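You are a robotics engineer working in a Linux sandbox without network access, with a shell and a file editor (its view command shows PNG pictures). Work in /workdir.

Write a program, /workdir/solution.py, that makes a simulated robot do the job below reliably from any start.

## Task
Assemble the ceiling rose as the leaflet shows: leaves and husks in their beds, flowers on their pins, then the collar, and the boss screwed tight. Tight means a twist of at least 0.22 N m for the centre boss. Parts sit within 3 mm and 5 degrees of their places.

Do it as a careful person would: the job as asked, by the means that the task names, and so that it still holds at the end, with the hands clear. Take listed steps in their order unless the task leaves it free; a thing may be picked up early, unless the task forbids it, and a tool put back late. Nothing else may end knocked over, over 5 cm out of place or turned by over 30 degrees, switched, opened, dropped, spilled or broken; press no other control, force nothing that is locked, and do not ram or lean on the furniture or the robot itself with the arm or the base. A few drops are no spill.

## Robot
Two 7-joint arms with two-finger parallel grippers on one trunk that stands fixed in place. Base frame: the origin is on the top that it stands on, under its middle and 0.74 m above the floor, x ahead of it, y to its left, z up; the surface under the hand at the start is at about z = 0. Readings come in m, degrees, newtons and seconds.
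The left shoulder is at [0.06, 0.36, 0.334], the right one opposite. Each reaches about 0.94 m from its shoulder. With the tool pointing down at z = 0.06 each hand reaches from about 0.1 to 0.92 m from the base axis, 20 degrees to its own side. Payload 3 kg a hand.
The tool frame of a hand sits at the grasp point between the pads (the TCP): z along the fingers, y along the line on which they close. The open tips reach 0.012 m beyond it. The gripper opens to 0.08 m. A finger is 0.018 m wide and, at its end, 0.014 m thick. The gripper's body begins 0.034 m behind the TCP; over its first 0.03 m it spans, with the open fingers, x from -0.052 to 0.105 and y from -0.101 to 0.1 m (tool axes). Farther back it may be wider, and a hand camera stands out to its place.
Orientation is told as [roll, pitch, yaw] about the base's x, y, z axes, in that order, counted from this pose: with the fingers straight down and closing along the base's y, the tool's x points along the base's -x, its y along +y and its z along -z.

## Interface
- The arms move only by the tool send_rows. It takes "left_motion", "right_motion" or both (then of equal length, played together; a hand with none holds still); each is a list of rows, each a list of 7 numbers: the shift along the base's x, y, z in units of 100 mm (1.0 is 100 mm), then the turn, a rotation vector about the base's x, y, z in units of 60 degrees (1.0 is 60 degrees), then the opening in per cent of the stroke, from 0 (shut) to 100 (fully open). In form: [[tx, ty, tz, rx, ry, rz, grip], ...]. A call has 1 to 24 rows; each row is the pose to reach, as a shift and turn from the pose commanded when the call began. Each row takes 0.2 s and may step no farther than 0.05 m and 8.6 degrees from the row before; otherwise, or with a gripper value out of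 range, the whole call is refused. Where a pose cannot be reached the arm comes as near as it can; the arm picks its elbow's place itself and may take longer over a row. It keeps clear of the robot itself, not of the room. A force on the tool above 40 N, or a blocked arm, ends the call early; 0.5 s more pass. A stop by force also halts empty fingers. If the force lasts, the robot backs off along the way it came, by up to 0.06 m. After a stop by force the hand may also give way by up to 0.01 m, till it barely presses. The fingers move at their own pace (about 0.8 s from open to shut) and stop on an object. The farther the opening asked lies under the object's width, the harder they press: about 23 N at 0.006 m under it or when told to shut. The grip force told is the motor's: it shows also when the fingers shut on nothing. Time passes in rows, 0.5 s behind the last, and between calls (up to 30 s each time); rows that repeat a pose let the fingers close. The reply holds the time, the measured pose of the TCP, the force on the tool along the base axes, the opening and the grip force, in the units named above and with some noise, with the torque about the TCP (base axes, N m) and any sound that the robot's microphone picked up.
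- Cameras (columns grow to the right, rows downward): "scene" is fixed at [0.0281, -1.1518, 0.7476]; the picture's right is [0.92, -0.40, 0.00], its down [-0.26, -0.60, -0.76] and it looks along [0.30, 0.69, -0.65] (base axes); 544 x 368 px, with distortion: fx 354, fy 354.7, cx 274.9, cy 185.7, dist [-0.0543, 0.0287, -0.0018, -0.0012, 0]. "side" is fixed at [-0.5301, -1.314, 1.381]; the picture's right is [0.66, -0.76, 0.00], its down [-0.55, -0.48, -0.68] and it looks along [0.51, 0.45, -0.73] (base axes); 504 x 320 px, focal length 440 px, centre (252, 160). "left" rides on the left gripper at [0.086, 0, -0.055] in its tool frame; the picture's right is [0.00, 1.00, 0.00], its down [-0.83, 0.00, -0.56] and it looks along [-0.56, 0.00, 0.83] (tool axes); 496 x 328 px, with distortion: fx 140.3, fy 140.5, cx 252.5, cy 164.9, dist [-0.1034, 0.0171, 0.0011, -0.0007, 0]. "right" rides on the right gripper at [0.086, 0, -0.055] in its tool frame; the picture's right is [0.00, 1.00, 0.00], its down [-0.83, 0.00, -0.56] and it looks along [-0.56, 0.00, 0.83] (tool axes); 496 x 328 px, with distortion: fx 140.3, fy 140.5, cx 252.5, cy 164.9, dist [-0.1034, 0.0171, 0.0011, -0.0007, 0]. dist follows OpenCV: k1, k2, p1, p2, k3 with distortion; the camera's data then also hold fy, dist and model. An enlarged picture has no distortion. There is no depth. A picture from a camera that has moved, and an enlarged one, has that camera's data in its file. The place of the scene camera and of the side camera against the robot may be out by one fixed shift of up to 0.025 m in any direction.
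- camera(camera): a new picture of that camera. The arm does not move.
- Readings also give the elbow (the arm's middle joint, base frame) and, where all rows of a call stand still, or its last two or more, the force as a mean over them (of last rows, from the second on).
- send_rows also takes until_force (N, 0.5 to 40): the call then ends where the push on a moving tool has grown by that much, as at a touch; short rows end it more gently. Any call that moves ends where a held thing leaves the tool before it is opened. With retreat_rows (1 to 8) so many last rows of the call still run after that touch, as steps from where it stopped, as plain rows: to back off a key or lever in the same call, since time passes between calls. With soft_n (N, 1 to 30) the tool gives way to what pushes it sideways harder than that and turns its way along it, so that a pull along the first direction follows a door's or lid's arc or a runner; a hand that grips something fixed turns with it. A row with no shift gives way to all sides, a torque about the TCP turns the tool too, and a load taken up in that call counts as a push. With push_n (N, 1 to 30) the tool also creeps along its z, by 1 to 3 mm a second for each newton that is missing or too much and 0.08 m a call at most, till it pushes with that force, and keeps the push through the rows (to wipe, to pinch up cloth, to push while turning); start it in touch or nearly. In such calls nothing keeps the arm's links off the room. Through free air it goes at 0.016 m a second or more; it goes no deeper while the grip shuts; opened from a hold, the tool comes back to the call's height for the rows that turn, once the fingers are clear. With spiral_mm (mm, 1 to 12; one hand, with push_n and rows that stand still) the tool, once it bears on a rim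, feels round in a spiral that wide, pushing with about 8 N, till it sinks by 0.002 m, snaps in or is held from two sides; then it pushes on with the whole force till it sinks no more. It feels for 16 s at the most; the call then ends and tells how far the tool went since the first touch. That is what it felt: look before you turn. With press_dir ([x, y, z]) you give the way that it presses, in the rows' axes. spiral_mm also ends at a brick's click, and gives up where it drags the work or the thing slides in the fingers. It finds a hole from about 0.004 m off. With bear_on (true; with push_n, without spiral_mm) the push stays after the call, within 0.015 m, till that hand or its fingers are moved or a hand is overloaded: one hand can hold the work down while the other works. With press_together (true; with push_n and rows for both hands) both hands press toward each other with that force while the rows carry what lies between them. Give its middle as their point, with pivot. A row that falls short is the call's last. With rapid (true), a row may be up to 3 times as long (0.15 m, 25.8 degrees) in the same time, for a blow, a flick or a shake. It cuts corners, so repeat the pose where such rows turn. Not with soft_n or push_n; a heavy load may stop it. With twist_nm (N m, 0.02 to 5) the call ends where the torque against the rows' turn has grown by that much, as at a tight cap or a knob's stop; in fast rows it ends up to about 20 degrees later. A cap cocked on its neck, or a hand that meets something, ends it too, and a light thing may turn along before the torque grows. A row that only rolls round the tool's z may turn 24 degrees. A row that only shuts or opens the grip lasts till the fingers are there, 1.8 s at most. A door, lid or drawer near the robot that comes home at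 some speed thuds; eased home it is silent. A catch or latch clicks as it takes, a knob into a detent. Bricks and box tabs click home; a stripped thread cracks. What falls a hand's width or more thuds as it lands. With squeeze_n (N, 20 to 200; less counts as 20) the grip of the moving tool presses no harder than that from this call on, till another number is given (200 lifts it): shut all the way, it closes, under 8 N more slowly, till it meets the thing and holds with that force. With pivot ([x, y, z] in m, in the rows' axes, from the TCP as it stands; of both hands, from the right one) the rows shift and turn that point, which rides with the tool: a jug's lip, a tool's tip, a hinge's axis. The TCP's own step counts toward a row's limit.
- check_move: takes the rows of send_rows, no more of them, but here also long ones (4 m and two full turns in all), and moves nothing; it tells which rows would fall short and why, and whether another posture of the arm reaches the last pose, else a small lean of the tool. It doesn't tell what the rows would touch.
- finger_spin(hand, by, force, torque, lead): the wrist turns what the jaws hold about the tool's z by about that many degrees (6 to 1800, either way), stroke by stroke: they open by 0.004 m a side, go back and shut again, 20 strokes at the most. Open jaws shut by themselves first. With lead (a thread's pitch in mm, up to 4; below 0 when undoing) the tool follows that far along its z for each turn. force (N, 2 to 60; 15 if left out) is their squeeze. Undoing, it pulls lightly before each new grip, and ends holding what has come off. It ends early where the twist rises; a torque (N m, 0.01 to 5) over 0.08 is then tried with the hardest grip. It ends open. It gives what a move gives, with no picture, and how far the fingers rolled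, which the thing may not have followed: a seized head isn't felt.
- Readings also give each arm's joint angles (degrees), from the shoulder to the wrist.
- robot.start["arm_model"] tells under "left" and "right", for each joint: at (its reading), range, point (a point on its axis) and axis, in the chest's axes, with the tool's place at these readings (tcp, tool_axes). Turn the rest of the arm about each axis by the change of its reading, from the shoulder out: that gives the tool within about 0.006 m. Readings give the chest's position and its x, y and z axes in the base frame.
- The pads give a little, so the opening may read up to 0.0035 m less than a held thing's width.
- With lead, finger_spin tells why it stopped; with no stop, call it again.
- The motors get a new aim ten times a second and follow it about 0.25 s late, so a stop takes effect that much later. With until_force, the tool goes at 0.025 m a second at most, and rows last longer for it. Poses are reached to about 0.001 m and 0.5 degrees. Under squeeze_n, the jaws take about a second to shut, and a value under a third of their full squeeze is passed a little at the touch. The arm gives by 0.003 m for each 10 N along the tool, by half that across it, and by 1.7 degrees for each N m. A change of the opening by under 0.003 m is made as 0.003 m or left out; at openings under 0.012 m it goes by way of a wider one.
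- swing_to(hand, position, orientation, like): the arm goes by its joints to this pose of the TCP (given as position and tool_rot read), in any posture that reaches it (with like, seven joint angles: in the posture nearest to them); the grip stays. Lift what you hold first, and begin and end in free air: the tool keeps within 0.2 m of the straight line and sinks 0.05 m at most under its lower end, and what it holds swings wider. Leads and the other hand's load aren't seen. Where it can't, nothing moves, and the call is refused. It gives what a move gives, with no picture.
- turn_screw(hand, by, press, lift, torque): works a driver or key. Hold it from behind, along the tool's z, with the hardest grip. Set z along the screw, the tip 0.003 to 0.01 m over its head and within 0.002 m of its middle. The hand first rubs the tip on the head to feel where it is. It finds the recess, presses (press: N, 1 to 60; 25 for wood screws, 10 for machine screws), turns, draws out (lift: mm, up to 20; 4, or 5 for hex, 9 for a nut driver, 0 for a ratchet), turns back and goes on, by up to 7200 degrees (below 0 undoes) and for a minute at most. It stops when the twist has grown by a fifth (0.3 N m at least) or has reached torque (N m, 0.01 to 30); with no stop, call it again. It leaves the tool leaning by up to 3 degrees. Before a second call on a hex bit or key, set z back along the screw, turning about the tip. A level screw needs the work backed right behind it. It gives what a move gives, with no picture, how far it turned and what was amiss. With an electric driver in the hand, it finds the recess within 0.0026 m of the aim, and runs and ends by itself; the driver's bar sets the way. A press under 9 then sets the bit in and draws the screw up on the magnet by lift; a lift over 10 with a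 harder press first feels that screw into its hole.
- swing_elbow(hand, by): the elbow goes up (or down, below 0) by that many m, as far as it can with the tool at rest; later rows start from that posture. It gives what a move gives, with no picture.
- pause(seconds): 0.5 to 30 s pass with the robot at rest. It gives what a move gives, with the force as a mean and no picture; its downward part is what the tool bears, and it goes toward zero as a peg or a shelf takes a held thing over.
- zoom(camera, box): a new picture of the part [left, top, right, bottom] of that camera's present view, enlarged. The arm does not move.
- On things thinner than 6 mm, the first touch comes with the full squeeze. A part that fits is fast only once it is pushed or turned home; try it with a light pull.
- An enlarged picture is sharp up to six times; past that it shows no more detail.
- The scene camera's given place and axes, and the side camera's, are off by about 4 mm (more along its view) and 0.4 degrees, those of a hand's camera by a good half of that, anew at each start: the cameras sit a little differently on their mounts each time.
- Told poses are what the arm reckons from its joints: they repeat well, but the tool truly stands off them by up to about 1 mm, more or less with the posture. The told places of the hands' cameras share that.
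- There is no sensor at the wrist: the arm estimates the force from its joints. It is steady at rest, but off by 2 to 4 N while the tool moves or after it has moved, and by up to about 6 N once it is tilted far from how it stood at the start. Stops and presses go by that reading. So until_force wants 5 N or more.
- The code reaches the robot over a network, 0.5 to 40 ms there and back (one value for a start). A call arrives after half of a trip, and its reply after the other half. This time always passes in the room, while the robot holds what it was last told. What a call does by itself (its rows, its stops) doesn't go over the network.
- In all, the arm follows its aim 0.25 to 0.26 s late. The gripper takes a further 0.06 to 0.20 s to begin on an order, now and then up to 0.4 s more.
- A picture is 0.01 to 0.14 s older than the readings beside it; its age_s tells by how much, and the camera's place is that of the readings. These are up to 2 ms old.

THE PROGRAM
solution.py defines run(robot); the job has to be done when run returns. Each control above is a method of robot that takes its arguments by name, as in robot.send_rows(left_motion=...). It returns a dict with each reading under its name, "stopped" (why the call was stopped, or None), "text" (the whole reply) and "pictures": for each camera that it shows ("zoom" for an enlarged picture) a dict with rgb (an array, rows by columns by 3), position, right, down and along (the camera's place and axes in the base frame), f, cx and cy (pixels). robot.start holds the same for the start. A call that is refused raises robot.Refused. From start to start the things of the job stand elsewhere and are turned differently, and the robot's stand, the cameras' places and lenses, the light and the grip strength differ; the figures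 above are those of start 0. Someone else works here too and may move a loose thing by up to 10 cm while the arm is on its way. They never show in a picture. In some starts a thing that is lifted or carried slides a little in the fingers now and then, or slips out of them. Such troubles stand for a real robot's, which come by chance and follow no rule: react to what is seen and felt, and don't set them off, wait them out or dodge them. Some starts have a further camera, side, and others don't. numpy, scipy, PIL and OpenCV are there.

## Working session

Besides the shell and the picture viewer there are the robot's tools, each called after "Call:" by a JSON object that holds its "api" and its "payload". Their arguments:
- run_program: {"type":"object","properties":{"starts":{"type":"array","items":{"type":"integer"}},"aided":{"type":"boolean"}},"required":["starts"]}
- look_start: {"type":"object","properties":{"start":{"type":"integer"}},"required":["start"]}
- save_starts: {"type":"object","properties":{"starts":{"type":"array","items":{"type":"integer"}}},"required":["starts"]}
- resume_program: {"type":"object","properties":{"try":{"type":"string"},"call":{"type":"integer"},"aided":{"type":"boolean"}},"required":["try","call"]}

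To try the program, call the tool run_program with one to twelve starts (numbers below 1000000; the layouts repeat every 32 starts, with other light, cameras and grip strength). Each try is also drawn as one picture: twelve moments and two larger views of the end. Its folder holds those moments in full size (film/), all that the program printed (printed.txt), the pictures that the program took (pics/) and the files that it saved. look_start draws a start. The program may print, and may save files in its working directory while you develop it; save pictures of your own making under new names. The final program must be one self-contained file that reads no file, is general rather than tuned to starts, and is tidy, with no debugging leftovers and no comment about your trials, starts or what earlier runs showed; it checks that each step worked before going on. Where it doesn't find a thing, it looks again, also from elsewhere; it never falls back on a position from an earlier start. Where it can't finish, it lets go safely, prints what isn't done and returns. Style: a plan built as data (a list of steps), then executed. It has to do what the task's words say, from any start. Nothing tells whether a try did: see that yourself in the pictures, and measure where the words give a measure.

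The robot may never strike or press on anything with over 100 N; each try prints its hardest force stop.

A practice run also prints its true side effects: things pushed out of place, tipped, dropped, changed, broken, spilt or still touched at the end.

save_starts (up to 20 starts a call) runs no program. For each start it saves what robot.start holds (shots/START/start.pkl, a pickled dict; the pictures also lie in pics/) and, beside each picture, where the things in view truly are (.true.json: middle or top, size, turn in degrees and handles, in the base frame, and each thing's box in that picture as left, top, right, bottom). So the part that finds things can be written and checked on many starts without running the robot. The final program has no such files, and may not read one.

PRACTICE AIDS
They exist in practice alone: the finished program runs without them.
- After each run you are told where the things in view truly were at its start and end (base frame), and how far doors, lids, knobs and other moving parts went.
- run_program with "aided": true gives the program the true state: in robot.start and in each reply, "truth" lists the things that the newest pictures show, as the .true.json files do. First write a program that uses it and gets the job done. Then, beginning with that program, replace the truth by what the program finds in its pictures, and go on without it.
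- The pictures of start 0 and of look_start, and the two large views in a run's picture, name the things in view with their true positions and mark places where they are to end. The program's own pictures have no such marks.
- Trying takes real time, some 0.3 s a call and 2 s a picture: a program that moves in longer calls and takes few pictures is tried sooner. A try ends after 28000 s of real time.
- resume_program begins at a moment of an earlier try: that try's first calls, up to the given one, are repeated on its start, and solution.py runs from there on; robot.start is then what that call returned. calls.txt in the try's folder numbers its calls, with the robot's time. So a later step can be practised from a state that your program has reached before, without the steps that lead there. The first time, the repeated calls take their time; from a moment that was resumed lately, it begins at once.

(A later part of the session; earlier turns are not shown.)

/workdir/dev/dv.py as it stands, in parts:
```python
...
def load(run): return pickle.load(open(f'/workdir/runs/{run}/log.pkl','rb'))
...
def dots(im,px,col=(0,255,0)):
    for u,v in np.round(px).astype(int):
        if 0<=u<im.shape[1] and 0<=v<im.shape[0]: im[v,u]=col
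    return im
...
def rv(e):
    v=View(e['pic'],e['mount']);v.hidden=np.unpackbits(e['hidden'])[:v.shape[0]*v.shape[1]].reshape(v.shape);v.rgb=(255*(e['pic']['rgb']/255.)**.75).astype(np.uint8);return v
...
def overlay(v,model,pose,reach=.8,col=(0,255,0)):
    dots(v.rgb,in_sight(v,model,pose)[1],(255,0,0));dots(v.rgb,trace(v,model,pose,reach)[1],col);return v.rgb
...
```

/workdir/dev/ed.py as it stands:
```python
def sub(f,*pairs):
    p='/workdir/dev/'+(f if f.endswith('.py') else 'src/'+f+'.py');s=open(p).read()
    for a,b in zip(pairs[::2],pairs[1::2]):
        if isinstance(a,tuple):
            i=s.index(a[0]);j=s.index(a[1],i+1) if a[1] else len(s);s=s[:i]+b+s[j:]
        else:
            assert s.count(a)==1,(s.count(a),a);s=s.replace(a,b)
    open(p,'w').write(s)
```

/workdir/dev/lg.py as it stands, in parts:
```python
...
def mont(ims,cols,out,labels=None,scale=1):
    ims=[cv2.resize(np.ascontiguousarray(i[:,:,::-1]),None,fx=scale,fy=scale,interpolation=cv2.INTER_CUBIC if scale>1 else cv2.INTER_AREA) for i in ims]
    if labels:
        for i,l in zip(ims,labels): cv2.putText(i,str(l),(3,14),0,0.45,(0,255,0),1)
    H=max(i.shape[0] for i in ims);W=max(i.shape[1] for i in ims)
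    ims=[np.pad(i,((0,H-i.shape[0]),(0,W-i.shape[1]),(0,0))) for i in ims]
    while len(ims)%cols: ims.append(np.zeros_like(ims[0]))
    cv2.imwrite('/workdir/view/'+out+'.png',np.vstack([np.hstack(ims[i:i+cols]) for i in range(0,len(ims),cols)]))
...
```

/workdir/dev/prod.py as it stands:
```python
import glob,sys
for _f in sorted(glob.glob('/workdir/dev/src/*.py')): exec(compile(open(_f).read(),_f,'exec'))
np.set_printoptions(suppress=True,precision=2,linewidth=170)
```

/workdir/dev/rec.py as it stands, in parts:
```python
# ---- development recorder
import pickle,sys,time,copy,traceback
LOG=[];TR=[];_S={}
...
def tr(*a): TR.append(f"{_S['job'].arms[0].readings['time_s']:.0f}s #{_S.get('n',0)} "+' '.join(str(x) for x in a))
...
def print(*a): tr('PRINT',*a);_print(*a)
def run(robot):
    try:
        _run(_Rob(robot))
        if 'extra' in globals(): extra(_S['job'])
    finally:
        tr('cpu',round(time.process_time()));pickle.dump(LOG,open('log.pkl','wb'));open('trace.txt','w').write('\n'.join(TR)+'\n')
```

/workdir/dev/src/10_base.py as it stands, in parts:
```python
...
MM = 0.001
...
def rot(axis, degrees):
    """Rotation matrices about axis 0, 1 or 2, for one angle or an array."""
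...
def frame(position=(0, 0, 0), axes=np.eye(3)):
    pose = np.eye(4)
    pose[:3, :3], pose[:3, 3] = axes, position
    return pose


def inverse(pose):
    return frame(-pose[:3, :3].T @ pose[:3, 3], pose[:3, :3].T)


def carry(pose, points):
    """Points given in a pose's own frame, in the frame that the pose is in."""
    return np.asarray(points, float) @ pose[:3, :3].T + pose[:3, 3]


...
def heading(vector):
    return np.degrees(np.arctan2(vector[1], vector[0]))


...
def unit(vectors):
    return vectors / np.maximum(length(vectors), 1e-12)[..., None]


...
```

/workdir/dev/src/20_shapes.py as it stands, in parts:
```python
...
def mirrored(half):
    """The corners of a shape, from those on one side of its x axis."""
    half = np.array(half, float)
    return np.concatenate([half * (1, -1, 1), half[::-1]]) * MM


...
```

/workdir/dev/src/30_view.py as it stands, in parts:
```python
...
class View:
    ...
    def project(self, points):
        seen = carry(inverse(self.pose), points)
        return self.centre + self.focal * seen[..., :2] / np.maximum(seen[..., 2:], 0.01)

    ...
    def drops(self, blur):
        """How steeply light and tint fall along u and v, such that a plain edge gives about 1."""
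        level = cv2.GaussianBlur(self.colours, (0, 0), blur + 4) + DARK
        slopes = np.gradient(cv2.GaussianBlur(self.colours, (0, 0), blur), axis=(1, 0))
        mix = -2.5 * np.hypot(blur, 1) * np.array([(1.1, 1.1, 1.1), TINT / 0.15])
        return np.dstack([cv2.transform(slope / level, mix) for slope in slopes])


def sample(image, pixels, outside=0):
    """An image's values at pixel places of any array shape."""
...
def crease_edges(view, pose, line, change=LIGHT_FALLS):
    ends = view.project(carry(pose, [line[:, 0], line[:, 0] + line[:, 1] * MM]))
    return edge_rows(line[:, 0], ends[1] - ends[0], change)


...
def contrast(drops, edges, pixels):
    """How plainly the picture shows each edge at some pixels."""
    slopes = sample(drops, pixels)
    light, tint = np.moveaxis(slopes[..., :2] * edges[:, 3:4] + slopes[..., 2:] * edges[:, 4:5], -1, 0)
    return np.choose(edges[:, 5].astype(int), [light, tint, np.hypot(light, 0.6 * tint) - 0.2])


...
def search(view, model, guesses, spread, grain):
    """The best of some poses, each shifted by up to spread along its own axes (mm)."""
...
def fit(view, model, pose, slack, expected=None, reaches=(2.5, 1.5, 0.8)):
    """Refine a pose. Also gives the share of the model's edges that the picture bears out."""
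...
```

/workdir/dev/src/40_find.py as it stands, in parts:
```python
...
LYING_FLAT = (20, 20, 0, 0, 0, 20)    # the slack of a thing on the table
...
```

Call:
{"api": "run_program", "payload": {"starts": [39,48,40,57,50,59,61,44], "aided": true}}

```text
start 39: the program crashed; ended at 99 s after 61 calls; force stops 0; side effects: none; picture: runs/016_start39/film.png
truly, at the start (base frame, m): rose backplate middle [0.332, -0.335, 0.041], turned -90.0 degrees; long plaster leaf middle [0.305, -0.127, 0.01], turned 171.0 degrees; small plaster husk middle [0.309, -0.867, 0.011], turned 18.0 degrees; plaster flower middle [0.277, -0.775, 0.008], turned 84.0 degrees; long plaster leaf middle [0.21, -0.054, 0.01], turned -3.0 degrees; small plaster husk middle [0.343, -0.792, 0.011], turned -178.0 degrees; plaster flower middle [0.441, -0.725, 0.008], turned 40.0 degrees; long plaster leaf middle [0.446, 0.12, 0.01], turned -108.0 degrees; small plaster husk middle [0.674, -0.616, 0.011], turned 28.0 degrees; plaster flower middle [0.245, -0.554, 0.008], turned -133.0 degrees; long plaster leaf middle [0.408, -0.028, 0.01], turned 31.0 degrees; small plaster husk middle [0.449, -0.529, 0.011], turned 108.0 degrees; plaster flower middle [0.436, -0.601, 0.008], turned 66.0 degrees; long plaster leaf middle [0.237, 0.086, 0.01], turned -153.0 degrees; small plaster husk middle [0.598, -0.699, 0.011], turned -16.0 degrees; plaster flower middle [0.268, -0.636, 0.008], turned -99.0 degrees
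truly, at the end (base frame, m): rose backplate middle [0.332, -0.335, 0.041], turned -90.0 degrees; long plaster leaf middle [0.305, -0.127, 0.01], turned 171.0 degrees; small plaster husk middle [0.309, -0.867, 0.011], turned 18.0 degrees; plaster flower middle [0.277, -0.775, 0.008], turned 84.0 degrees; long plaster leaf middle [0.21, -0.054, 0.01], turned -3.0 degrees; small plaster husk middle [0.343, -0.792, 0.011], turned -178.0 degrees; plaster flower middle [0.441, -0.725, 0.008], turned 40.0 degrees; long plaster leaf middle [0.446, 0.12, 0.01], turned -108.0 degrees; small plaster husk middle [0.674, -0.616, 0.011], turned 28.0 degrees; plaster flower middle [0.245, -0.554, 0.008], turned -133.0 degrees; long plaster leaf middle [0.408, -0.028, 0.01], turned 31.0 degrees; small plaster husk middle [0.449, -0.529, 0.011], turned 108.0 degrees; plaster flower middle [0.436, -0.601, 0.008], turned 66.0 degrees; long plaster leaf middle [0.237, 0.086, 0.01], turned -153.0 degrees; small plaster husk middle [0.598, -0.699, 0.011], turned -16.0 degrees; plaster flower middle [0.268, -0.636, 0.008], turned -99.0 degrees
Traceback (most recent call last):
  File "solution.py", line 1659, in run
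    _run(_Rob(robot))
    ~~~~^^^^^^^^^^^^^
  File "solution.py", line 1667, in _run
    if not carry_out(job,st): print('FAILED',st.title);bad+=1
           ~~~~~~~~~^^^^^^^^
  File "solution.py", line 1596, in carry_out
    step.action(job, *step.details)
    ~~~~~~~~~~~^^^^^^^^^^^^^^^^^^^^
  File "solution.py", line 1622, in g
    r=f(self,*a,**k)
  File "solution.py", line 1335, in survey
    self.look_over(middle + (x, y, 0), middle + (eye, y, 0.5))
    ~~~~~~~~~~~~~~^^^^^^^^^^^^^^^^^^^^^^^^^^^^^^^^^^^^^^^^^^^^
  File "solution.py", line 1340, in look_over
    self.note_parts(view)
    ~~~~~~~~~~~~~~~^^^^^^
  File "solution.py", line 1252, in note_parts
    for part in find_parts(view.without([carry(scene.plate, PLATE_DISC), carry(scene.leaflet, BACKDROP[0])])):
                           ~~~~~~~~~~~~^^^^^^^^^^^^^^^^^^^^^^^^^^^^^^^^^^^^^^^^^^^^^^^^^^^^^^^^^^^^^^^^^^^^^
  File "solution.py", line 328, in without
    view = copy(self)
TypeError: 'module' object is not callable. Did you mean: 'copy.copy(...)'?

start 48: the program crashed; ended at 83 s after 53 calls; force stops 0; side effects: none; picture: runs/016_start48/film.png
truly, at the start (base frame, m): rose backplate middle [0.322, -0.225, 0.041], turned -89.0 degrees; long plaster leaf middle [0.332, 0.256, 0.01], turned 20.0 degrees; small plaster husk middle [0.443, -0.453, 0.011], turned -180.0 degrees; plaster flower middle [0.299, -0.442, 0.008], turned 60.0 degrees; long plaster leaf middle [0.162, 0.011, 0.01], turned 4.0 degrees; small plaster husk middle [0.154, -0.543, 0.011], turned -97.0 degrees; plaster flower middle [0.369, -0.465, 0.008], turned 28.0 degrees; long plaster leaf middle [0.174, 0.079, 0.01], turned 13.0 degrees; small plaster husk middle [0.515, -0.705, 0.011], turned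 92.0 degrees; plaster flower middle [0.55, -0.588, 0.008], turned 78.0 degrees; long plaster leaf middle [0.302, 0.078, 0.01], turned 57.0 degrees; small plaster husk middle [0.458, -0.561, 0.011], turned 63.0 degrees; plaster flower middle [0.293, -0.722, 0.008], turned 179.0 degrees; long plaster leaf middle [0.441, 0.01, 0.01], turned 137.0 degrees; small plaster husk middle [0.655, -0.479, 0.011], turned -173.0 degrees; plaster flower middle [0.059, -0.527, 0.008], turned -36.0 degrees
truly, at the end (base frame, m): rose backplate middle [0.322, -0.225, 0.041], turned -89.0 degrees; long plaster leaf middle [0.332, 0.256, 0.01], turned 20.0 degrees; small plaster husk middle [0.443, -0.453, 0.011], turned -180.0 degrees; plaster flower middle [0.299, -0.442, 0.008], turned 60.0 degrees; long plaster leaf middle [0.162, 0.011, 0.01], turned 4.0 degrees; small plaster husk middle [0.154, -0.543, 0.011], turned -97.0 degrees; plaster flower middle [0.369, -0.465, 0.008], turned 28.0 degrees; long plaster leaf middle [0.174, 0.079, 0.01], turned 13.0 degrees; small plaster husk middle [0.515, -0.705, 0.011], turned 92.0 degrees; plaster flower middle [0.55, -0.588, 0.008], turned 78.0 degrees; long plaster leaf middle [0.302, 0.078, 0.01], turned 57.0 degrees; small plaster husk middle [0.458, -0.561, 0.011], turned 63.0 degrees; plaster flower middle [0.293, -0.722, 0.008], turned 179.0 degrees; long plaster leaf middle [0.441, 0.01, 0.01], turned 137.0 degrees; small plaster husk middle [0.655, -0.479, 0.011], turned -173.0 degrees; plaster flower middle [0.059, -0.527, 0.008], turned -36.0 degrees
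Traceback (most recent call last):
  File "solution.py", line 1659, in run
    _run(_Rob(robot))
    ~~~~^^^^^^^^^^^^^
  File "solution.py", line 1667, in _run
    if not carry_out(job,st): print('FAILED',st.title);bad+=1
           ~~~~~~~~~^^^^^^^^
  File "solution.py", line 1596, in carry_out
    step.action(job, *step.details)
    ~~~~~~~~~~~^^^^^^^^^^^^^^^^^^^^
  File "solution.py", line 1622, in g
    r=f(self,*a,**k)
  File "solution.py", line 1335, in survey
    self.look_over(middle + (x, y, 0), middle + (eye, y, 0.5))
    ~~~~~~~~~~~~~~^^^^^^^^^^^^^^^^^^^^^^^^^^^^^^^^^^^^^^^^^^^^
  File "solution.py", line 1340, in look_over
    self.note_parts(view)
    ~~~~~~~~~~~~~~~^^^^^^
  File "solution.py", line 1252, in note_parts
    for part in find_parts(view.without([carry(scene.plate, PLATE_DISC), carry(scene.leaflet, BACKDROP[0])])):
                           ~~~~~~~~~~~~^^^^^^^^^^^^^^^^^^^^^^^^^^^^^^^^^^^^^^^^^^^^^^^^^^^^^^^^^^^^^^^^^^^^^
  File "solution.py", line 328, in without
    view = copy(self)
TypeError: 'module' object is not callable. Did you mean: 'copy.copy(...)'?

start 40: the program crashed; ended at 85 s after 53 calls; force stops 0; side effects: none; picture: runs/016_start40/film.png
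truly, at the start (base frame, m): rose backplate middle [0.355, 0.185, 0.041], turned -90.0 degrees; long plaster leaf middle [0.183, 0.455, 0.01], turned 133.0 degrees; small plaster husk middle [0.536, -0.113, 0.011], turned -19.0 degrees; plaster flower middle [0.652, -0.095, 0.008], turned 83.0 degrees; long plaster leaf middle [0.248, 0.651, 0.01], turned -166.0 degrees; small plaster husk middle [0.353, -0.126, 0.011], turned -58.0 degrees; plaster flower middle [0.254, -0.173, 0.008], turned -34.0 degrees; long plaster leaf middle [0.229, 0.564, 0.01], turned 5.0 degrees; small plaster husk middle [0.569, -0.193, 0.011], turned 134.0 degrees; plaster flower middle [0.404, -0.045, 0.008], turned 153.0 degrees; long plaster leaf middle [0.386, 0.495, 0.01], turned -68.0 degrees; small plaster husk middle [0.141, 0.017, 0.011], turned -155.0 degrees; plaster flower middle [0.468, -0.01, 0.008], turned -40.0 degrees; long plaster leaf middle [0.558, 0.617, 0.01], turned -46.0 degrees; small plaster husk middle [0.479, -0.126, 0.011], turned 4.0 degrees; plaster flower middle [0.326, -0.067, 0.008], turned -73.0 degrees
truly, at the end (base frame, m): rose backplate middle [0.355, 0.185, 0.041], turned -90.0 degrees; long plaster leaf middle [0.183, 0.455, 0.01], turned 133.0 degrees; small plaster husk middle [0.536, -0.113, 0.011], turned -19.0 degrees; plaster flower middle [0.652, -0.095, 0.008], turned 83.0 degrees; long plaster leaf middle [0.248, 0.651, 0.01], turned -166.0 degrees; small plaster husk middle [0.353, -0.126, 0.011], turned -58.0 degrees; plaster flower middle [0.254, -0.173, 0.008], turned -34.0 degrees; long plaster leaf middle [0.229, 0.564, 0.01], turned 5.0 degrees; small plaster husk middle [0.569, -0.193, 0.011], turned 134.0 degrees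; plaster flower middle [0.404, -0.045, 0.008], turned 153.0 degrees; long plaster leaf middle [0.386, 0.495, 0.01], turned -68.0 degrees; small plaster husk middle [0.141, 0.017, 0.011], turned -155.0 degrees; plaster flower middle [0.468, -0.01, 0.008], turned -40.0 degrees; long plaster leaf middle [0.558, 0.617, 0.01], turned -46.0 degrees; small plaster husk middle [0.479, -0.126, 0.011], turned 4.0 degrees; plaster flower middle [0.326, -0.067, 0.008], turned -73.0 degrees
Traceback (most recent call last):
  File "solution.py", line 1659, in run
    _run(_Rob(robot))
    ~~~~^^^^^^^^^^^^^
  File "solution.py", line 1667, in _run
    if not carry_out(job,st): print('FAILED',st.title);bad+=1
           ~~~~~~~~~^^^^^^^^
  File "solution.py", line 1596, in carry_out
    step.action(job, *step.details)
    ~~~~~~~~~~~^^^^^^^^^^^^^^^^^^^^
  File "solution.py", line 1622, in g
    r=f(self,*a,**k)
  File "solution.py", line 1335, in survey
    self.look_over(middle + (x, y, 0), middle + (eye, y, 0.5))
    ~~~~~~~~~~~~~~^^^^^^^^^^^^^^^^^^^^^^^^^^^^^^^^^^^^^^^^^^^^
  File "solution.py", line 1340, in look_over
    self.note_parts(view)
    ~~~~~~~~~~~~~~~^^^^^^
  File "solution.py", line 1252, in note_parts
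    for part in find_parts(view.without([carry(scene.plate, PLATE_DISC), carry(scene.leaflet, BACKDROP[0])])):
                           ~~~~~~~~~~~~^^^^^^^^^^^^^^^^^^^^^^^^^^^^^^^^^^^^^^^^^^^^^^^^^^^^^^^^^^^^^^^^^^^^^
  File "solution.py", line 328, in without
    view = copy(self)
TypeError: 'module' object is not callable. Did you mean: 'copy.copy(...)'?

start 57: the program crashed; ended at 86 s after 55 calls; force stops 0; side effects: none; picture: runs/016_start57/film.png
truly, at the start (base frame, m): rose backplate middle [0.327, 0.076, 0.041], turned -95.0 degrees; long plaster leaf middle [0.247, 0.286, 0.01], turned 6.0 degrees; small plaster husk middle [0.099, -0.036, 0.011], turned -169.0 degrees; plaster flower middle [0.42, -0.135, 0.008], turned 41.0 degrees; long plaster leaf middle [0.241, 0.382, 0.01], turned 127.0 degrees; small plaster husk middle [0.342, -0.367, 0.011], turned 18.0 degrees; plaster flower middle [0.266, -0.188, 0.008], turned 16.0 degrees; long plaster leaf middle [0.265, 0.518, 0.01], turned 168.0 degrees; small plaster husk middle [0.41, -0.343, 0.011], turned 9.0 degrees; plaster flower middle [0.351, -0.254, 0.008], turned -173.0 degrees; long plaster leaf middle [0.415, 0.288, 0.01], turned 9.0 degrees; small plaster husk middle [0.432, -0.272, 0.011], turned 47.0 degrees; plaster flower middle [0.433, -0.204, 0.008], turned -13.0 degrees; long plaster leaf middle [0.436, 0.356, 0.01], turned -3.0 degrees; small plaster husk middle [0.13, -0.168, 0.011], turned 130.0 degrees; plaster flower middle [0.336, -0.165, 0.008], turned 102.0 degrees
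truly, at the end (base frame, m): rose backplate middle [0.327, 0.076, 0.041], turned -95.0 degrees; long plaster leaf middle [0.247, 0.286, 0.01], turned 6.0 degrees; small plaster husk middle [0.099, -0.036, 0.011], turned -169.0 degrees; plaster flower middle [0.42, -0.135, 0.008], turned 41.0 degrees; long plaster leaf middle [0.241, 0.382, 0.01], turned 127.0 degrees; small plaster husk middle [0.342, -0.367, 0.011], turned 18.0 degrees; plaster flower middle [0.266, -0.188, 0.008], turned 16.0 degrees; long plaster leaf middle [0.265, 0.518, 0.01], turned 168.0 degrees; small plaster husk middle [0.41, -0.343, 0.011], turned 9.0 degrees; plaster flower middle [0.351, -0.254, 0.008], turned -173.0 degrees; long plaster leaf middle [0.415, 0.288, 0.01], turned 9.0 degrees; small plaster husk middle [0.432, -0.272, 0.011], turned 47.0 degrees; plaster flower middle [0.433, -0.204, 0.008], turned -13.0 degrees; long plaster leaf middle [0.436, 0.356, 0.01], turned -3.0 degrees; small plaster husk middle [0.13, -0.168, 0.011], turned 130.0 degrees; plaster flower middle [0.336, -0.165, 0.008], turned 102.0 degrees
Traceback (most recent call last):
  File "solution.py", line 1659, in run
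    _run(_Rob(robot))
    ~~~~^^^^^^^^^^^^^
  File "solution.py", line 1667, in _run
    if not carry_out(job,st): print('FAILED',st.title);bad+=1
           ~~~~~~~~~^^^^^^^^
  File "solution.py", line 1596, in carry_out
    step.action(job, *step.details)
    ~~~~~~~~~~~^^^^^^^^^^^^^^^^^^^^
  File "solution.py", line 1622, in g
    r=f(self,*a,**k)
  File "solution.py", line 1335, in survey
    self.look_over(middle + (x, y, 0), middle + (eye, y, 0.5))
    ~~~~~~~~~~~~~~^^^^^^^^^^^^^^^^^^^^^^^^^^^^^^^^^^^^^^^^^^^^
  File "solution.py", line 1340, in look_over
    self.note_parts(view)
    ~~~~~~~~~~~~~~~^^^^^^
  File "solution.py", line 1252, in note_parts
    for part in find_parts(view.without([carry(scene.plate, PLATE_DISC), carry(scene.leaflet, BACKDROP[0])])):
                           ~~~~~~~~~~~~^^^^^^^^^^^^^^^^^^^^^^^^^^^^^^^^^^^^^^^^^^^^^^^^^^^^^^^^^^^^^^^^^^^^^
  File "solution.py", line 328, in without
    view = copy(self)
TypeError: 'module' object is not callable. Did you mean: 'copy.copy(...)'?

start 50: the program crashed; ended at 104 s after 73 calls; force stops 0; side effects: none; picture: runs/016_start50/film.png
truly, at the start (base frame, m): rose backplate middle [0.298, -0.234, 0.041], turned -1.0 degrees; long plaster leaf middle [0.311, 0.035, 0.01], turned -136.0 degrees; small plaster husk middle [0.339, -0.681, 0.011], turned -149.0 degrees; plaster flower middle [0.385, -0.474, 0.008], turned 133.0 degrees; long plaster leaf middle [0.124, 0.074, 0.01], turned -53.0 degrees; small plaster husk middle [0.488, -0.29, 0.011], turned 98.0 degrees; plaster flower middle [0.233, -0.71, 0.008], turned 104.0 degrees; long plaster leaf middle [0.229, 0.156, 0.01], turned -99.0 degrees; small plaster husk middle [0.144, -0.652, 0.011],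 turned 166.0 degrees; plaster flower middle [0.458, -0.62, 0.008], turned -82.0 degrees; long plaster leaf middle [0.454, -0.017, 0.01], turned 11.0 degrees; small plaster husk middle [0.517, -0.405, 0.011], turned 18.0 degrees; plaster flower middle [0.283, -0.434, 0.008], turned 123.0 degrees; long plaster leaf middle [0.431, 0.071, 0.01], turned 0.0 degrees; small plaster husk middle [0.469, -0.483, 0.011], turned -111.0 degrees; plaster flower middle [0.46, -0.553, 0.008], turned -1.0 degrees
truly, at the end (base frame, m): rose backplate middle [0.298, -0.234, 0.041], turned -1.0 degrees; long plaster leaf middle [0.311, 0.035, 0.01], turned -136.0 degrees; small plaster husk middle [0.339, -0.681, 0.011], turned -149.0 degrees; plaster flower middle [0.385, -0.474, 0.008], turned 133.0 degrees; long plaster leaf middle [0.124, 0.074, 0.01], turned -53.0 degrees; small plaster husk middle [0.488, -0.29, 0.011], turned 98.0 degrees; plaster flower middle [0.233, -0.71, 0.008], turned 104.0 degrees; long plaster leaf middle [0.229, 0.156, 0.01], turned -99.0 degrees; small plaster husk middle [0.144, -0.652, 0.011], turned 166.0 degrees; plaster flower middle [0.458, -0.62, 0.008], turned -82.0 degrees; long plaster leaf middle [0.454, -0.017, 0.01], turned 11.0 degrees; small plaster husk middle [0.517, -0.405, 0.011], turned 18.0 degrees; plaster flower middle [0.283, -0.434, 0.008], turned 123.0 degrees; long plaster leaf middle [0.431, 0.071, 0.01], turned 0.0 degrees; small plaster husk middle [0.469, -0.483, 0.011], turned -111.0 degrees; plaster flower middle [0.46, -0.553, 0.008], turned -1.0 degrees
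find the leaflet: the leaflet is not to be seen
find the leaflet: the leaflet is not to be seen
find the leaflet: the leaflet is not to be seen
FAILED find the leaflet
Traceback (most recent call last):
  File "solution.py", line 1659, in run
    _run(_Rob(robot))
    ~~~~^^^^^^^^^^^^^
  File "solution.py", line 1667, in _run
    if not carry_out(job,st): print('FAILED',st.title);bad+=1
           ~~~~~~~~~^^^^^^^^
  File "solution.py", line 1596, in carry_out
    step.action(job, *step.details)
    ~~~~~~~~~~~^^^^^^^^^^^^^^^^^^^^
  File "solution.py", line 1622, in g
    r=f(self,*a,**k)
  File "solution.py", line 1335, in survey
    self.look_over(middle + (x, y, 0), middle + (eye, y, 0.5))
    ~~~~~~~~~~~~~~^^^^^^^^^^^^^^^^^^^^^^^^^^^^^^^^^^^^^^^^^^^^
  File "solution.py", line 1340, in look_over
    self.note_parts(view)
    ~~~~~~~~~~~~~~~^^^^^^
  File "solution.py", line 1252, in note_parts
    for part in find_parts(view.without([carry(scene.plate, PLATE_DISC), carry(scene.leaflet, BACKDROP[0])])):
                                                                         ~~~~~^^^^^^^^^^^^^^^^^^^^^^^^^^^^
  File "solution.py", line 61, in carry
    return np.asarray(points, float) @ pose[:3, :3].T + pose[:3, 3]
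                                       ~~~~^^^^^^^^
TypeError: 'NoneType' object is not subscriptable

start 59: the program crashed; ended at 84 s after 55 calls; force stops 0; side effects: none; picture: runs/016_start59/film.png
truly, at the start (base frame, m): rose backplate middle [0.355, -0.015, 0.041], turned -90.0 degrees; long plaster leaf middle [0.116, 0.135, 0.01], turned -7.0 degrees; small plaster husk middle [0.623, -0.385, 0.011], turned -103.0 degrees; plaster flower middle [0.224, -0.214, 0.008], turned 77.0 degrees; long plaster leaf middle [0.217, 0.251, 0.01], turned -31.0 degrees; small plaster husk middle [0.246, -0.296, 0.011], turned -84.0 degrees; plaster flower middle [0.579, -0.292, 0.008], turned 144.0 degrees; long plaster leaf middle [0.365, 0.426, 0.01], turned -77.0 degrees; small plaster husk middle [0.404, -0.21, 0.011], turned 138.0 degrees; plaster flower middle [0.196, -0.458, 0.008], turned -85.0 degrees; long plaster leaf middle [0.366, 0.197, 0.01], turned -13.0 degrees; small plaster husk middle [0.226, -0.362, 0.011], turned 62.0 degrees; plaster flower middle [0.286, -0.365, 0.008], turned 21.0 degrees; long plaster leaf middle [0.559, 0.258, 0.01], turned -162.0 degrees; small plaster husk middle [0.586, -0.453, 0.011], turned 82.0 degrees; plaster flower middle [0.361, -0.288, 0.008], turned -155.0 degrees
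truly, at the end (base frame, m): rose backplate middle [0.355, -0.015, 0.041], turned -90.0 degrees; long plaster leaf middle [0.116, 0.135, 0.01], turned -7.0 degrees; small plaster husk middle [0.623, -0.385, 0.011], turned -103.0 degrees; plaster flower middle [0.224, -0.214, 0.008], turned 77.0 degrees; long plaster leaf middle [0.217, 0.251, 0.01], turned -31.0 degrees; small plaster husk middle [0.246, -0.296, 0.011], turned -84.0 degrees; plaster flower middle [0.579, -0.292, 0.008], turned 144.0 degrees; long plaster leaf middle [0.365, 0.426, 0.01], turned -77.0 degrees; small plaster husk middle [0.404, -0.21, 0.011], turned 138.0 degrees; plaster flower middle [0.196, -0.458, 0.008], turned -85.0 degrees; long plaster leaf middle [0.366, 0.197, 0.01], turned -13.0 degrees; small plaster husk middle [0.226, -0.362, 0.011], turned 62.0 degrees; plaster flower middle [0.286, -0.365, 0.008], turned 21.0 degrees; long plaster leaf middle [0.559, 0.258, 0.01], turned -162.0 degrees; small plaster husk middle [0.586, -0.453, 0.011], turned 82.0 degrees; plaster flower middle [0.361, -0.288, 0.008], turned -155.0 degrees
Traceback (most recent call last):
  File "solution.py", line 1659, in run
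    _run(_Rob(robot))
    ~~~~^^^^^^^^^^^^^
  File "solution.py", line 1667, in _run
    if not carry_out(job,st): print('FAILED',st.title);bad+=1
           ~~~~~~~~~^^^^^^^^
  File "solution.py", line 1596, in carry_out
    step.action(job, *step.details)
    ~~~~~~~~~~~^^^^^^^^^^^^^^^^^^^^
  File "solution.py", line 1622, in g
    r=f(self,*a,**k)
  File "solution.py", line 1335, in survey
    self.look_over(middle + (x, y, 0), middle + (eye, y, 0.5))
    ~~~~~~~~~~~~~~^^^^^^^^^^^^^^^^^^^^^^^^^^^^^^^^^^^^^^^^^^^^
  File "solution.py", line 1340, in look_over
    self.note_parts(view)
    ~~~~~~~~~~~~~~~^^^^^^
  File "solution.py", line 1252, in note_parts
    for part in find_parts(view.without([carry(scene.plate, PLATE_DISC), carry(scene.leaflet, BACKDROP[0])])):
                           ~~~~~~~~~~~~^^^^^^^^^^^^^^^^^^^^^^^^^^^^^^^^^^^^^^^^^^^^^^^^^^^^^^^^^^^^^^^^^^^^^
  File "solution.py", line 328, in without
    view = copy(self)
TypeError: 'module' object is not callable. Did you mean: 'copy.copy(...)'?

start 61: the program crashed; ended at 75 s after 53 calls; force stops 0; side effects: none; picture: runs/016_start61/film.png
truly, at the start (base frame, m): rose backplate middle [0.289, -0.219, 0.041], turned 0.0 degrees; long plaster leaf middle [0.225, 0.007, 0.01], turned 6.0 degrees; small plaster husk middle [0.294, -0.414, 0.011], turned -4.0 degrees; plaster flower middle [0.202, -0.615, 0.008], turned 119.0 degrees; long plaster leaf middle [0.205, 0.137, 0.01], turned 101.0 degrees; small plaster husk middle [0.246, -0.512, 0.011], turned -12.0 degrees; plaster flower middle [0.208, -0.425, 0.008], turned -177.0 degrees; long plaster leaf middle [0.348, 0.215, 0.01], turned -90.0 degrees; small plaster husk middle [0.445, -0.418, 0.011], turned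 -172.0 degrees; plaster flower middle [0.102, -0.463, 0.008], turned 87.0 degrees; long plaster leaf middle [0.434, 0.006, 0.01], turned -3.0 degrees; small plaster husk middle [0.492, -0.286, 0.011], turned 59.0 degrees; plaster flower middle [0.469, -0.485, 0.008], turned -62.0 degrees; long plaster leaf middle [0.555, 0.076, 0.01], turned -170.0 degrees; small plaster husk middle [0.463, -0.612, 0.011], turned -67.0 degrees; plaster flower middle [0.433, -0.72, 0.008], turned -86.0 degrees
truly, at the end (base frame, m): rose backplate middle [0.289, -0.219, 0.041], turned 0.0 degrees; long plaster leaf middle [0.225, 0.007, 0.01], turned 6.0 degrees; small plaster husk middle [0.294, -0.414, 0.011], turned -4.0 degrees; plaster flower middle [0.202, -0.615, 0.008], turned 119.0 degrees; long plaster leaf middle [0.205, 0.137, 0.01], turned 101.0 degrees; small plaster husk middle [0.246, -0.512, 0.011], turned -12.0 degrees; plaster flower middle [0.208, -0.425, 0.008], turned -177.0 degrees; long plaster leaf middle [0.348, 0.215, 0.01], turned -90.0 degrees; small plaster husk middle [0.445, -0.418, 0.011], turned -172.0 degrees; plaster flower middle [0.102, -0.463, 0.008], turned 87.0 degrees; long plaster leaf middle [0.434, 0.006, 0.01], turned -3.0 degrees; small plaster husk middle [0.492, -0.286, 0.011], turned 59.0 degrees; plaster flower middle [0.469, -0.485, 0.008], turned -62.0 degrees; long plaster leaf middle [0.555, 0.076, 0.01], turned -170.0 degrees; small plaster husk middle [0.463, -0.612, 0.011], turned -67.0 degrees; plaster flower middle [0.433, -0.72, 0.008], turned -86.0 degrees
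Traceback (most recent call last):
  File "solution.py", line 1659, in run
    _run(_Rob(robot))
    ~~~~^^^^^^^^^^^^^
  File "solution.py", line 1667, in _run
    if not carry_out(job,st): print('FAILED',st.title);bad+=1
           ~~~~~~~~~^^^^^^^^
  File "solution.py", line 1596, in carry_out
    step.action(job, *step.details)
    ~~~~~~~~~~~^^^^^^^^^^^^^^^^^^^^
  File "solution.py", line 1622, in g
    r=f(self,*a,**k)
  File "solution.py", line 1335, in survey
    self.look_over(middle + (x, y, 0), middle + (eye, y, 0.5))
    ~~~~~~~~~~~~~~^^^^^^^^^^^^^^^^^^^^^^^^^^^^^^^^^^^^^^^^^^^^
  File "solution.py", line 1340, in look_over
    self.note_parts(view)
    ~~~~~~~~~~~~~~~^^^^^^
  File "solution.py", line 1252, in note_parts
    for part in find_parts(view.without([carry(scene.plate, PLATE_DISC), carry(scene.leaflet, BACKDROP[0])])):
                           ~~~~~~~~~~~~^^^^^^^^^^^^^^^^^^^^^^^^^^^^^^^^^^^^^^^^^^^^^^^^^^^^^^^^^^^^^^^^^^^^^
  File "solution.py", line 328, in without
    view = copy(self)
TypeError: 'module' object is not callable. Did you mean: 'copy.copy(...)'?

start 44: the program crashed; ended at 87 s after 53 calls; force stops 0; side effects: none; picture: runs/016_start44/film.png
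truly, at the start (base frame, m): rose backplate middle [0.341, 0.19, 0.041], turned -93.0 degrees; long plaster leaf middle [0.237, 0.401, 0.01], turned 3.0 degrees; small plaster husk middle [0.226, -0.197, 0.011], turned 120.0 degrees; plaster flower middle [0.113, -0.03, 0.008], turned 55.0 degrees; long plaster leaf middle [0.285, 0.497, 0.01], turned 41.0 degrees; small plaster husk middle [0.056, 0.06, 0.011], turned 1.0 degrees; plaster flower middle [0.329, -0.118, 0.008], turned 92.0 degrees; long plaster leaf middle [0.236, 0.606, 0.01], turned -8.0 degrees; small plaster husk middle [0.535, -0.098, 0.011], turned -33.0 degrees; plaster flower middle [0.353, -0.305, 0.008], turned -114.0 degrees; long plaster leaf middle [0.567, 0.471, 0.01], turned 91.0 degrees; small plaster husk middle [0.385, -0.046, 0.011], turned 46.0 degrees; plaster flower middle [0.155, -0.128, 0.008], turned 95.0 degrees; long plaster leaf middle [0.428, 0.47, 0.01], turned -146.0 degrees; small plaster husk middle [0.272, -0.166, 0.011], turned -93.0 degrees; plaster flower middle [0.455, -0.055, 0.008], turned 10.0 degrees
truly, at the end (base frame, m): rose backplate middle [0.341, 0.19, 0.041], turned -93.0 degrees; long plaster leaf middle [0.237, 0.401, 0.01], turned 3.0 degrees; small plaster husk middle [0.226, -0.197, 0.011], turned 120.0 degrees; plaster flower middle [0.113, -0.03, 0.008], turned 55.0 degrees; long plaster leaf middle [0.285, 0.497, 0.01], turned 41.0 degrees; small plaster husk middle [0.056, 0.06, 0.011], turned 1.0 degrees; plaster flower middle [0.329, -0.118, 0.008], turned 92.0 degrees; long plaster leaf middle [0.236, 0.606, 0.01], turned -8.0 degrees; small plaster husk middle [0.535, -0.098, 0.011], turned -33.0 degrees; plaster flower middle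 [0.353, -0.305, 0.008], turned -114.0 degrees; long plaster leaf middle [0.567, 0.471, 0.01], turned 91.0 degrees; small plaster husk middle [0.385, -0.046, 0.011], turned 46.0 degrees; plaster flower middle [0.155, -0.128, 0.008], turned 95.0 degrees; long plaster leaf middle [0.428, 0.47, 0.01], turned -146.0 degrees; small plaster husk middle [0.272, -0.166, 0.011], turned -93.0 degrees; plaster flower middle [0.455, -0.055, 0.008], turned 10.0 degrees
Traceback (most recent call last):
  File "solution.py", line 1659, in run
    _run(_Rob(robot))
    ~~~~^^^^^^^^^^^^^
  File "solution.py", line 1667, in _run
    if not carry_out(job,st): print('FAILED',st.title);bad+=1
           ~~~~~~~~~^^^^^^^^
  File "solution.py", line 1596, in carry_out
    step.action(job, *step.details)
    ~~~~~~~~~~~^^^^^^^^^^^^^^^^^^^^
  File "solution.py", line 1622, in g
    r=f(self,*a,**k)
  File "solution.py", line 1335, in survey
    self.look_over(middle + (x, y, 0), middle + (eye, y, 0.5))
    ~~~~~~~~~~~~~~^^^^^^^^^^^^^^^^^^^^^^^^^^^^^^^^^^^^^^^^^^^^
  File "solution.py", line 1340, in look_over
    self.note_parts(view)
    ~~~~~~~~~~~~~~~^^^^^^
  File "solution.py", line 1252, in note_parts
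    for part in find_parts(view.without([carry(scene.plate, PLATE_DISC), carry(scene.leaflet, BACKDROP[0])])):
                           ~~~~~~~~~~~~^^^^^^^^^^^^^^^^^^^^^^^^^^^^^^^^^^^^^^^^^^^^^^^^^^^^^^^^^^^^^^^^^^^^^
  File "solution.py", line 328, in without
    view = copy(self)
TypeError: 'module' object is not callable. Did you mean: 'copy.copy(...)'?
```

```bash
cd /workdir/runs; ls -l --time-style=full-iso 016*/trace.txt | awk '{print $7,$9}'
```

```text
11:14:20.039131368 016_start39/trace.txt
11:13:56.937502185 016_start40/trace.txt
11:13:40.072639250 016_start44/trace.txt
11:13:33.988531833 016_start48/trace.txt
11:13:58.953716685 016_start50/trace.txt
11:13:41.477625196 016_start57/trace.txt
11:14:00.887663669 016_start59/trace.txt
11:13:51.272662302 016_start61/trace.txt
```

```bash
cd /workdir/dev; export OMP_NUM_THREADS=1; sed -i 's/import pickle,sys,time,copy,traceback/import pickle,sys,time,traceback/' rec.py; python - <<'E'
from ed import sub
sub('rec.py',"    finally:\n","    except Exception: tr('CRASH',traceback.format_exc());_print('CRASH',traceback.format_exc()[-150:])\n    finally:\n")
E
cat > t9.py <<'E'
from dv import *
import glob
ims=[];lab=[]
for run in sorted(glob.glob('/workdir/runs/01[4-9]*')):
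    run=run.split('/')[-1]
    for e in load(run)[:8]:
        if 'leaflet' in e['tag']:
            v=rv(e);g=frame(e['plate'][:3,3]*(1,1,0)+(.23,0,0));p0=search(v,leaflet_edges,[g],(72,72,0),8);p,s=fit(v,leaflet_edges,p0,LYING_FLAT,reaches=(12,8,4))
            print(run,((p-e['plate'])[:2,3]/MM).round(),round(p[0,3]/MM),round(heading(p[:,0]),1),round(s,2))
            if s<.8: ims.append(overlay(v,leaflet_edges,p,4));lab.append(run)
mont(ims[:6],3,'a',lab)
E
python t9.py
```

```text
014_start1 [196.  43.] 527 -0.0 1.0
014_start15 [226.  47.] 521 -0.2 1.0
014_start16 [201.  13.] 524 -0.0 0.99
014_start3 [180.  78.] 514 -0.1 0.8
014_start31 [187.  12.] 523 1.0 0.72
014_start7 [189.  -1.] 521 -0.7 0.85
015_start16 [201.  13.] 524 -0.0 0.99
015_start7 [189.  -1.] 521 -0.6 0.85
016_start39 [190.   2.] 523 -0.9 0.83
016_start40 [169.   2.] 524 0.1 0.83
016_start44 [180. -10.] 525 -0.1 0.81
016_start48 [214.  17.] 532 0.1 0.76
016_start50 [229.  36.] 528 -0.5 0.49
016_start50 [228. -35.] 527 -0.4 0.39
016_start50 [228. -11.] 527 -0.3 0.47
016_start50 [229.  37.] 528 -0.4 0.52
016_start50 [228. -38.] 527 -0.4 0.41
016_start50 [228. -10.] 527 -0.4 0.49
016_start57 [195.  60.] 522 -1.2 0.96
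016_start59 [171.   0.] 525 0.1 0.81
016_start61 [238.  10.] 526 -0.2 0.95
```

View /workdir/view/a.png

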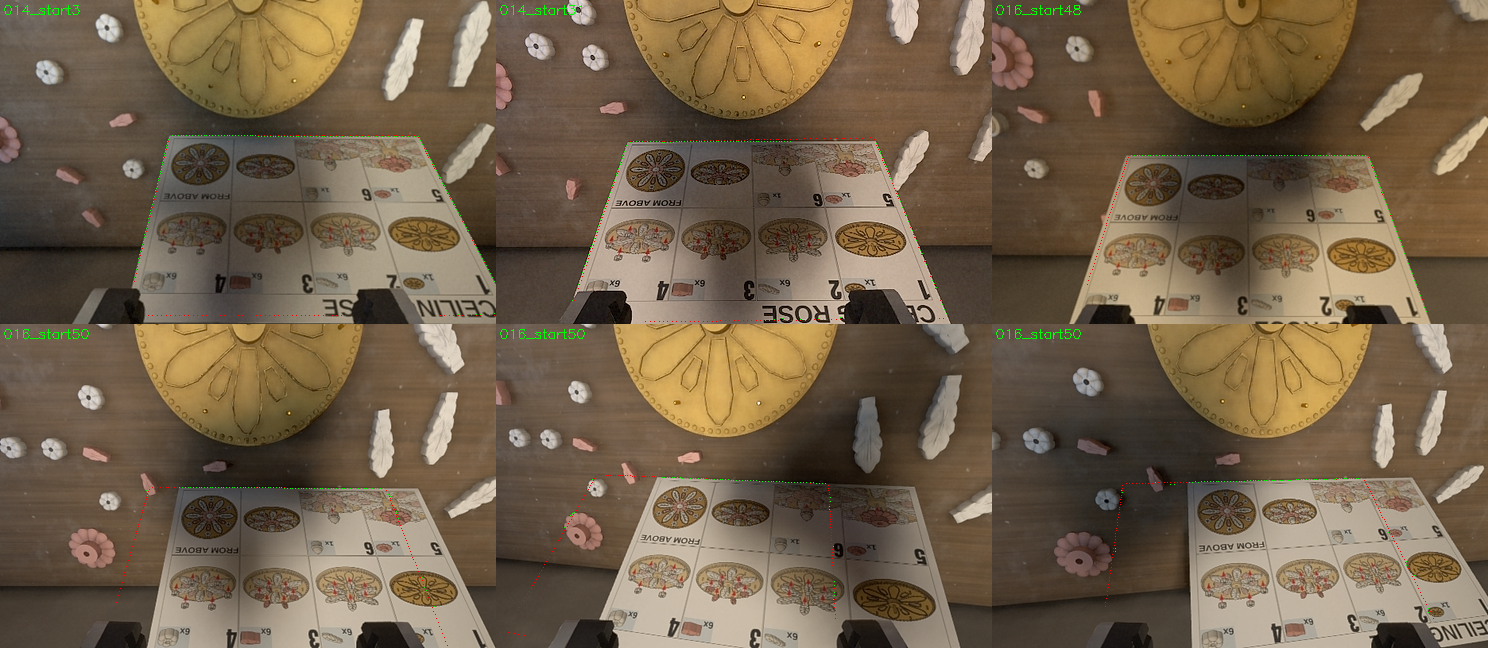

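```bash
cd /workdir/dev; export OMP_NUM_THREADS=1; cat > t10.py <<'E'
from dv import *
import glob
from scipy.optimize import least_squares
ims=[];lab=[]
def corners(p): return mirrored([(0,p[3],p[6]),(p[4],p[3],p[5])])@rot(2,p[2]).T+(p[0]*MM,p[1]*MM,0)
def pts(p):
    c=corners(p);return np.array([(a+(b-a)*t,unit(b-a)) for a,b in zip(c,np.roll(c,-1,0)) for t in np.linspace(.02,.98,50)])
for run in sorted(glob.glob('/workdir/runs/01[46]*')):
    run=run.split('/')[-1];L=load(run);M=L[-1]['mounts'];V=[]
    for e in L[:26]:
        e['mount']=M[e['side']];V.append(rv(e))
    v=[v for v,e in zip(V,L) if 'leaflet' in e['tag']][0];P=L[-1]['plate']
    g=frame(P[:3,3]*(1,1,0)+(.23,0.03,0));p0=search(v,leaflet_edges,[g],(72,120,0),8);q,s=fit(v,leaflet_edges,p0,LYING_FLAT,reaches=(12,8,4))
    p=np.array([q[0,3]/MM,q[1,3]/MM,0,210,148,259,2.]);p0=p.copy()
    for reach in (20,12,8,5,4):
        obs=[]
        for v in V:
            ln=pts(p);e=crease_edges(v,np.eye(4),ln);px=v.project(e[:,:3]);ok=(sample(v.hidden,px,1)<.5)&(carry(inverse(v.pose),e[:,:3])[:,2]>.05)
            if not ok.any(): continue
            sz=carry(inverse(v.pose),e[:,:3])[:,2]/v.focal/MM;off=np.linspace(-1,1,41)[:,None]*reach/sz
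            pr=contrast(v.drops(.7),e,px+off[...,None]*e[:,3:5]);k=pr.argmax(0);ok&=(k>0)&(k<40)&(pr.max(0)>.45)
            obs.append((v,ok,(px+off[k,np.arange(len(k))][:,None]*e[:,3:5])[ok],(e[:,3:5]*sz[:,None])[ok]))
        f=lambda p:np.concatenate([((v.project(pts(p)[ok,0])-px)*n).sum(1) for v,ok,px,n in obs]+[(p-p0)/20])
        p=least_squares(f,p,loss='cauchy',f_scale=reach/4).x
    print(run,p.round(1),'lean',np.degrees(np.arctan2(p[4],p[5]-p[6])).round(1),np.median(abs(f(p))).round(2),'top pts',sum(ok[100:150].sum() for _,ok,_,_ in obs),sum(ok[50:100].sum() for _,ok,_,_ in obs),sum(ok[150:].sum() for _,ok,_,_ in obs),flush=True)
    if run in('014_start3','016_start48'):
        for v,ok,px,n in sorted(obs,key=lambda o:-o[1].sum())[:3]: dots(v.rgb,v.project(pts(p)[:,0]),(255,0,0));ims.append(dots(v.rgb,px));lab.append(run)
mont(ims[:6],3,'a',lab)
E
python t10.py
```

```text
014_start1 [ 529.  -361.5   -0.   210.9  149.3  258.2    3.4] lean 30.4 0.58 top pts 152 0 419
014_start15 [518.9 233.1  -0.6 209.9 147.5 259.4   4.2] lean 30.0 0.58 top pts 119 0 403
014_start16 [ 526.5 -215.5   -0.1  210.4  148.7  258.7    4.5] lean 30.3 0.39 top pts 161 0 479
014_start3 [517.3 127.3  -0.4 210.9 150.8 263.9   4.1] lean 30.1 0.59 top pts 146 27 480
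014_start31 [526.7 184.1   0.1 210.6 145.9 254.8   4.3] lean 30.2 0.39 top pts 152 5 467
014_start7 [ 524.  -333.4   -0.9  210.4  146.2  254.6    3. ] lean 30.2 0.41 top pts 162 7 448
016_start39 [ 523.8 -335.3   -0.9  210.   122.8  216.9    5.4] lean 30.2 0.48 top pts 82 22 305
016_start40 [525.6 183.8   0.2 210.1 150.6 264.6   5.3] lean 30.1 0.58 top pts 83 27 393
016_start44 [527.5 183.8   0.  210.6 151.  263.2   3.9] lean 30.2 0.38 top pts 69 26 355
016_start48 [ 526.8 -214.1    0.1  210.3  147.   259.5    4.9] lean 30.0 0.4 top pts 75 0 304
016_start50 [ 524.7 -146.3   -0.4  209.5  149.9  264.7    5. ] lean 30.0 0.39 top pts 387 14 561
016_start57 [523.8 141.1  -1.4 212.2 137.9 241.    3.1] lean 30.1 0.74 top pts 83 10 349
016_start59 [526.9 -14.6   0.1 211.3 151.5 263.7   3.3] lean 30.2 0.39 top pts 80 23 388
016_start61 [ 526.5 -215.5   -0.1  210.3  147.5  259.1    4.7] lean 30.1 0.41 top pts 69 0 239
```

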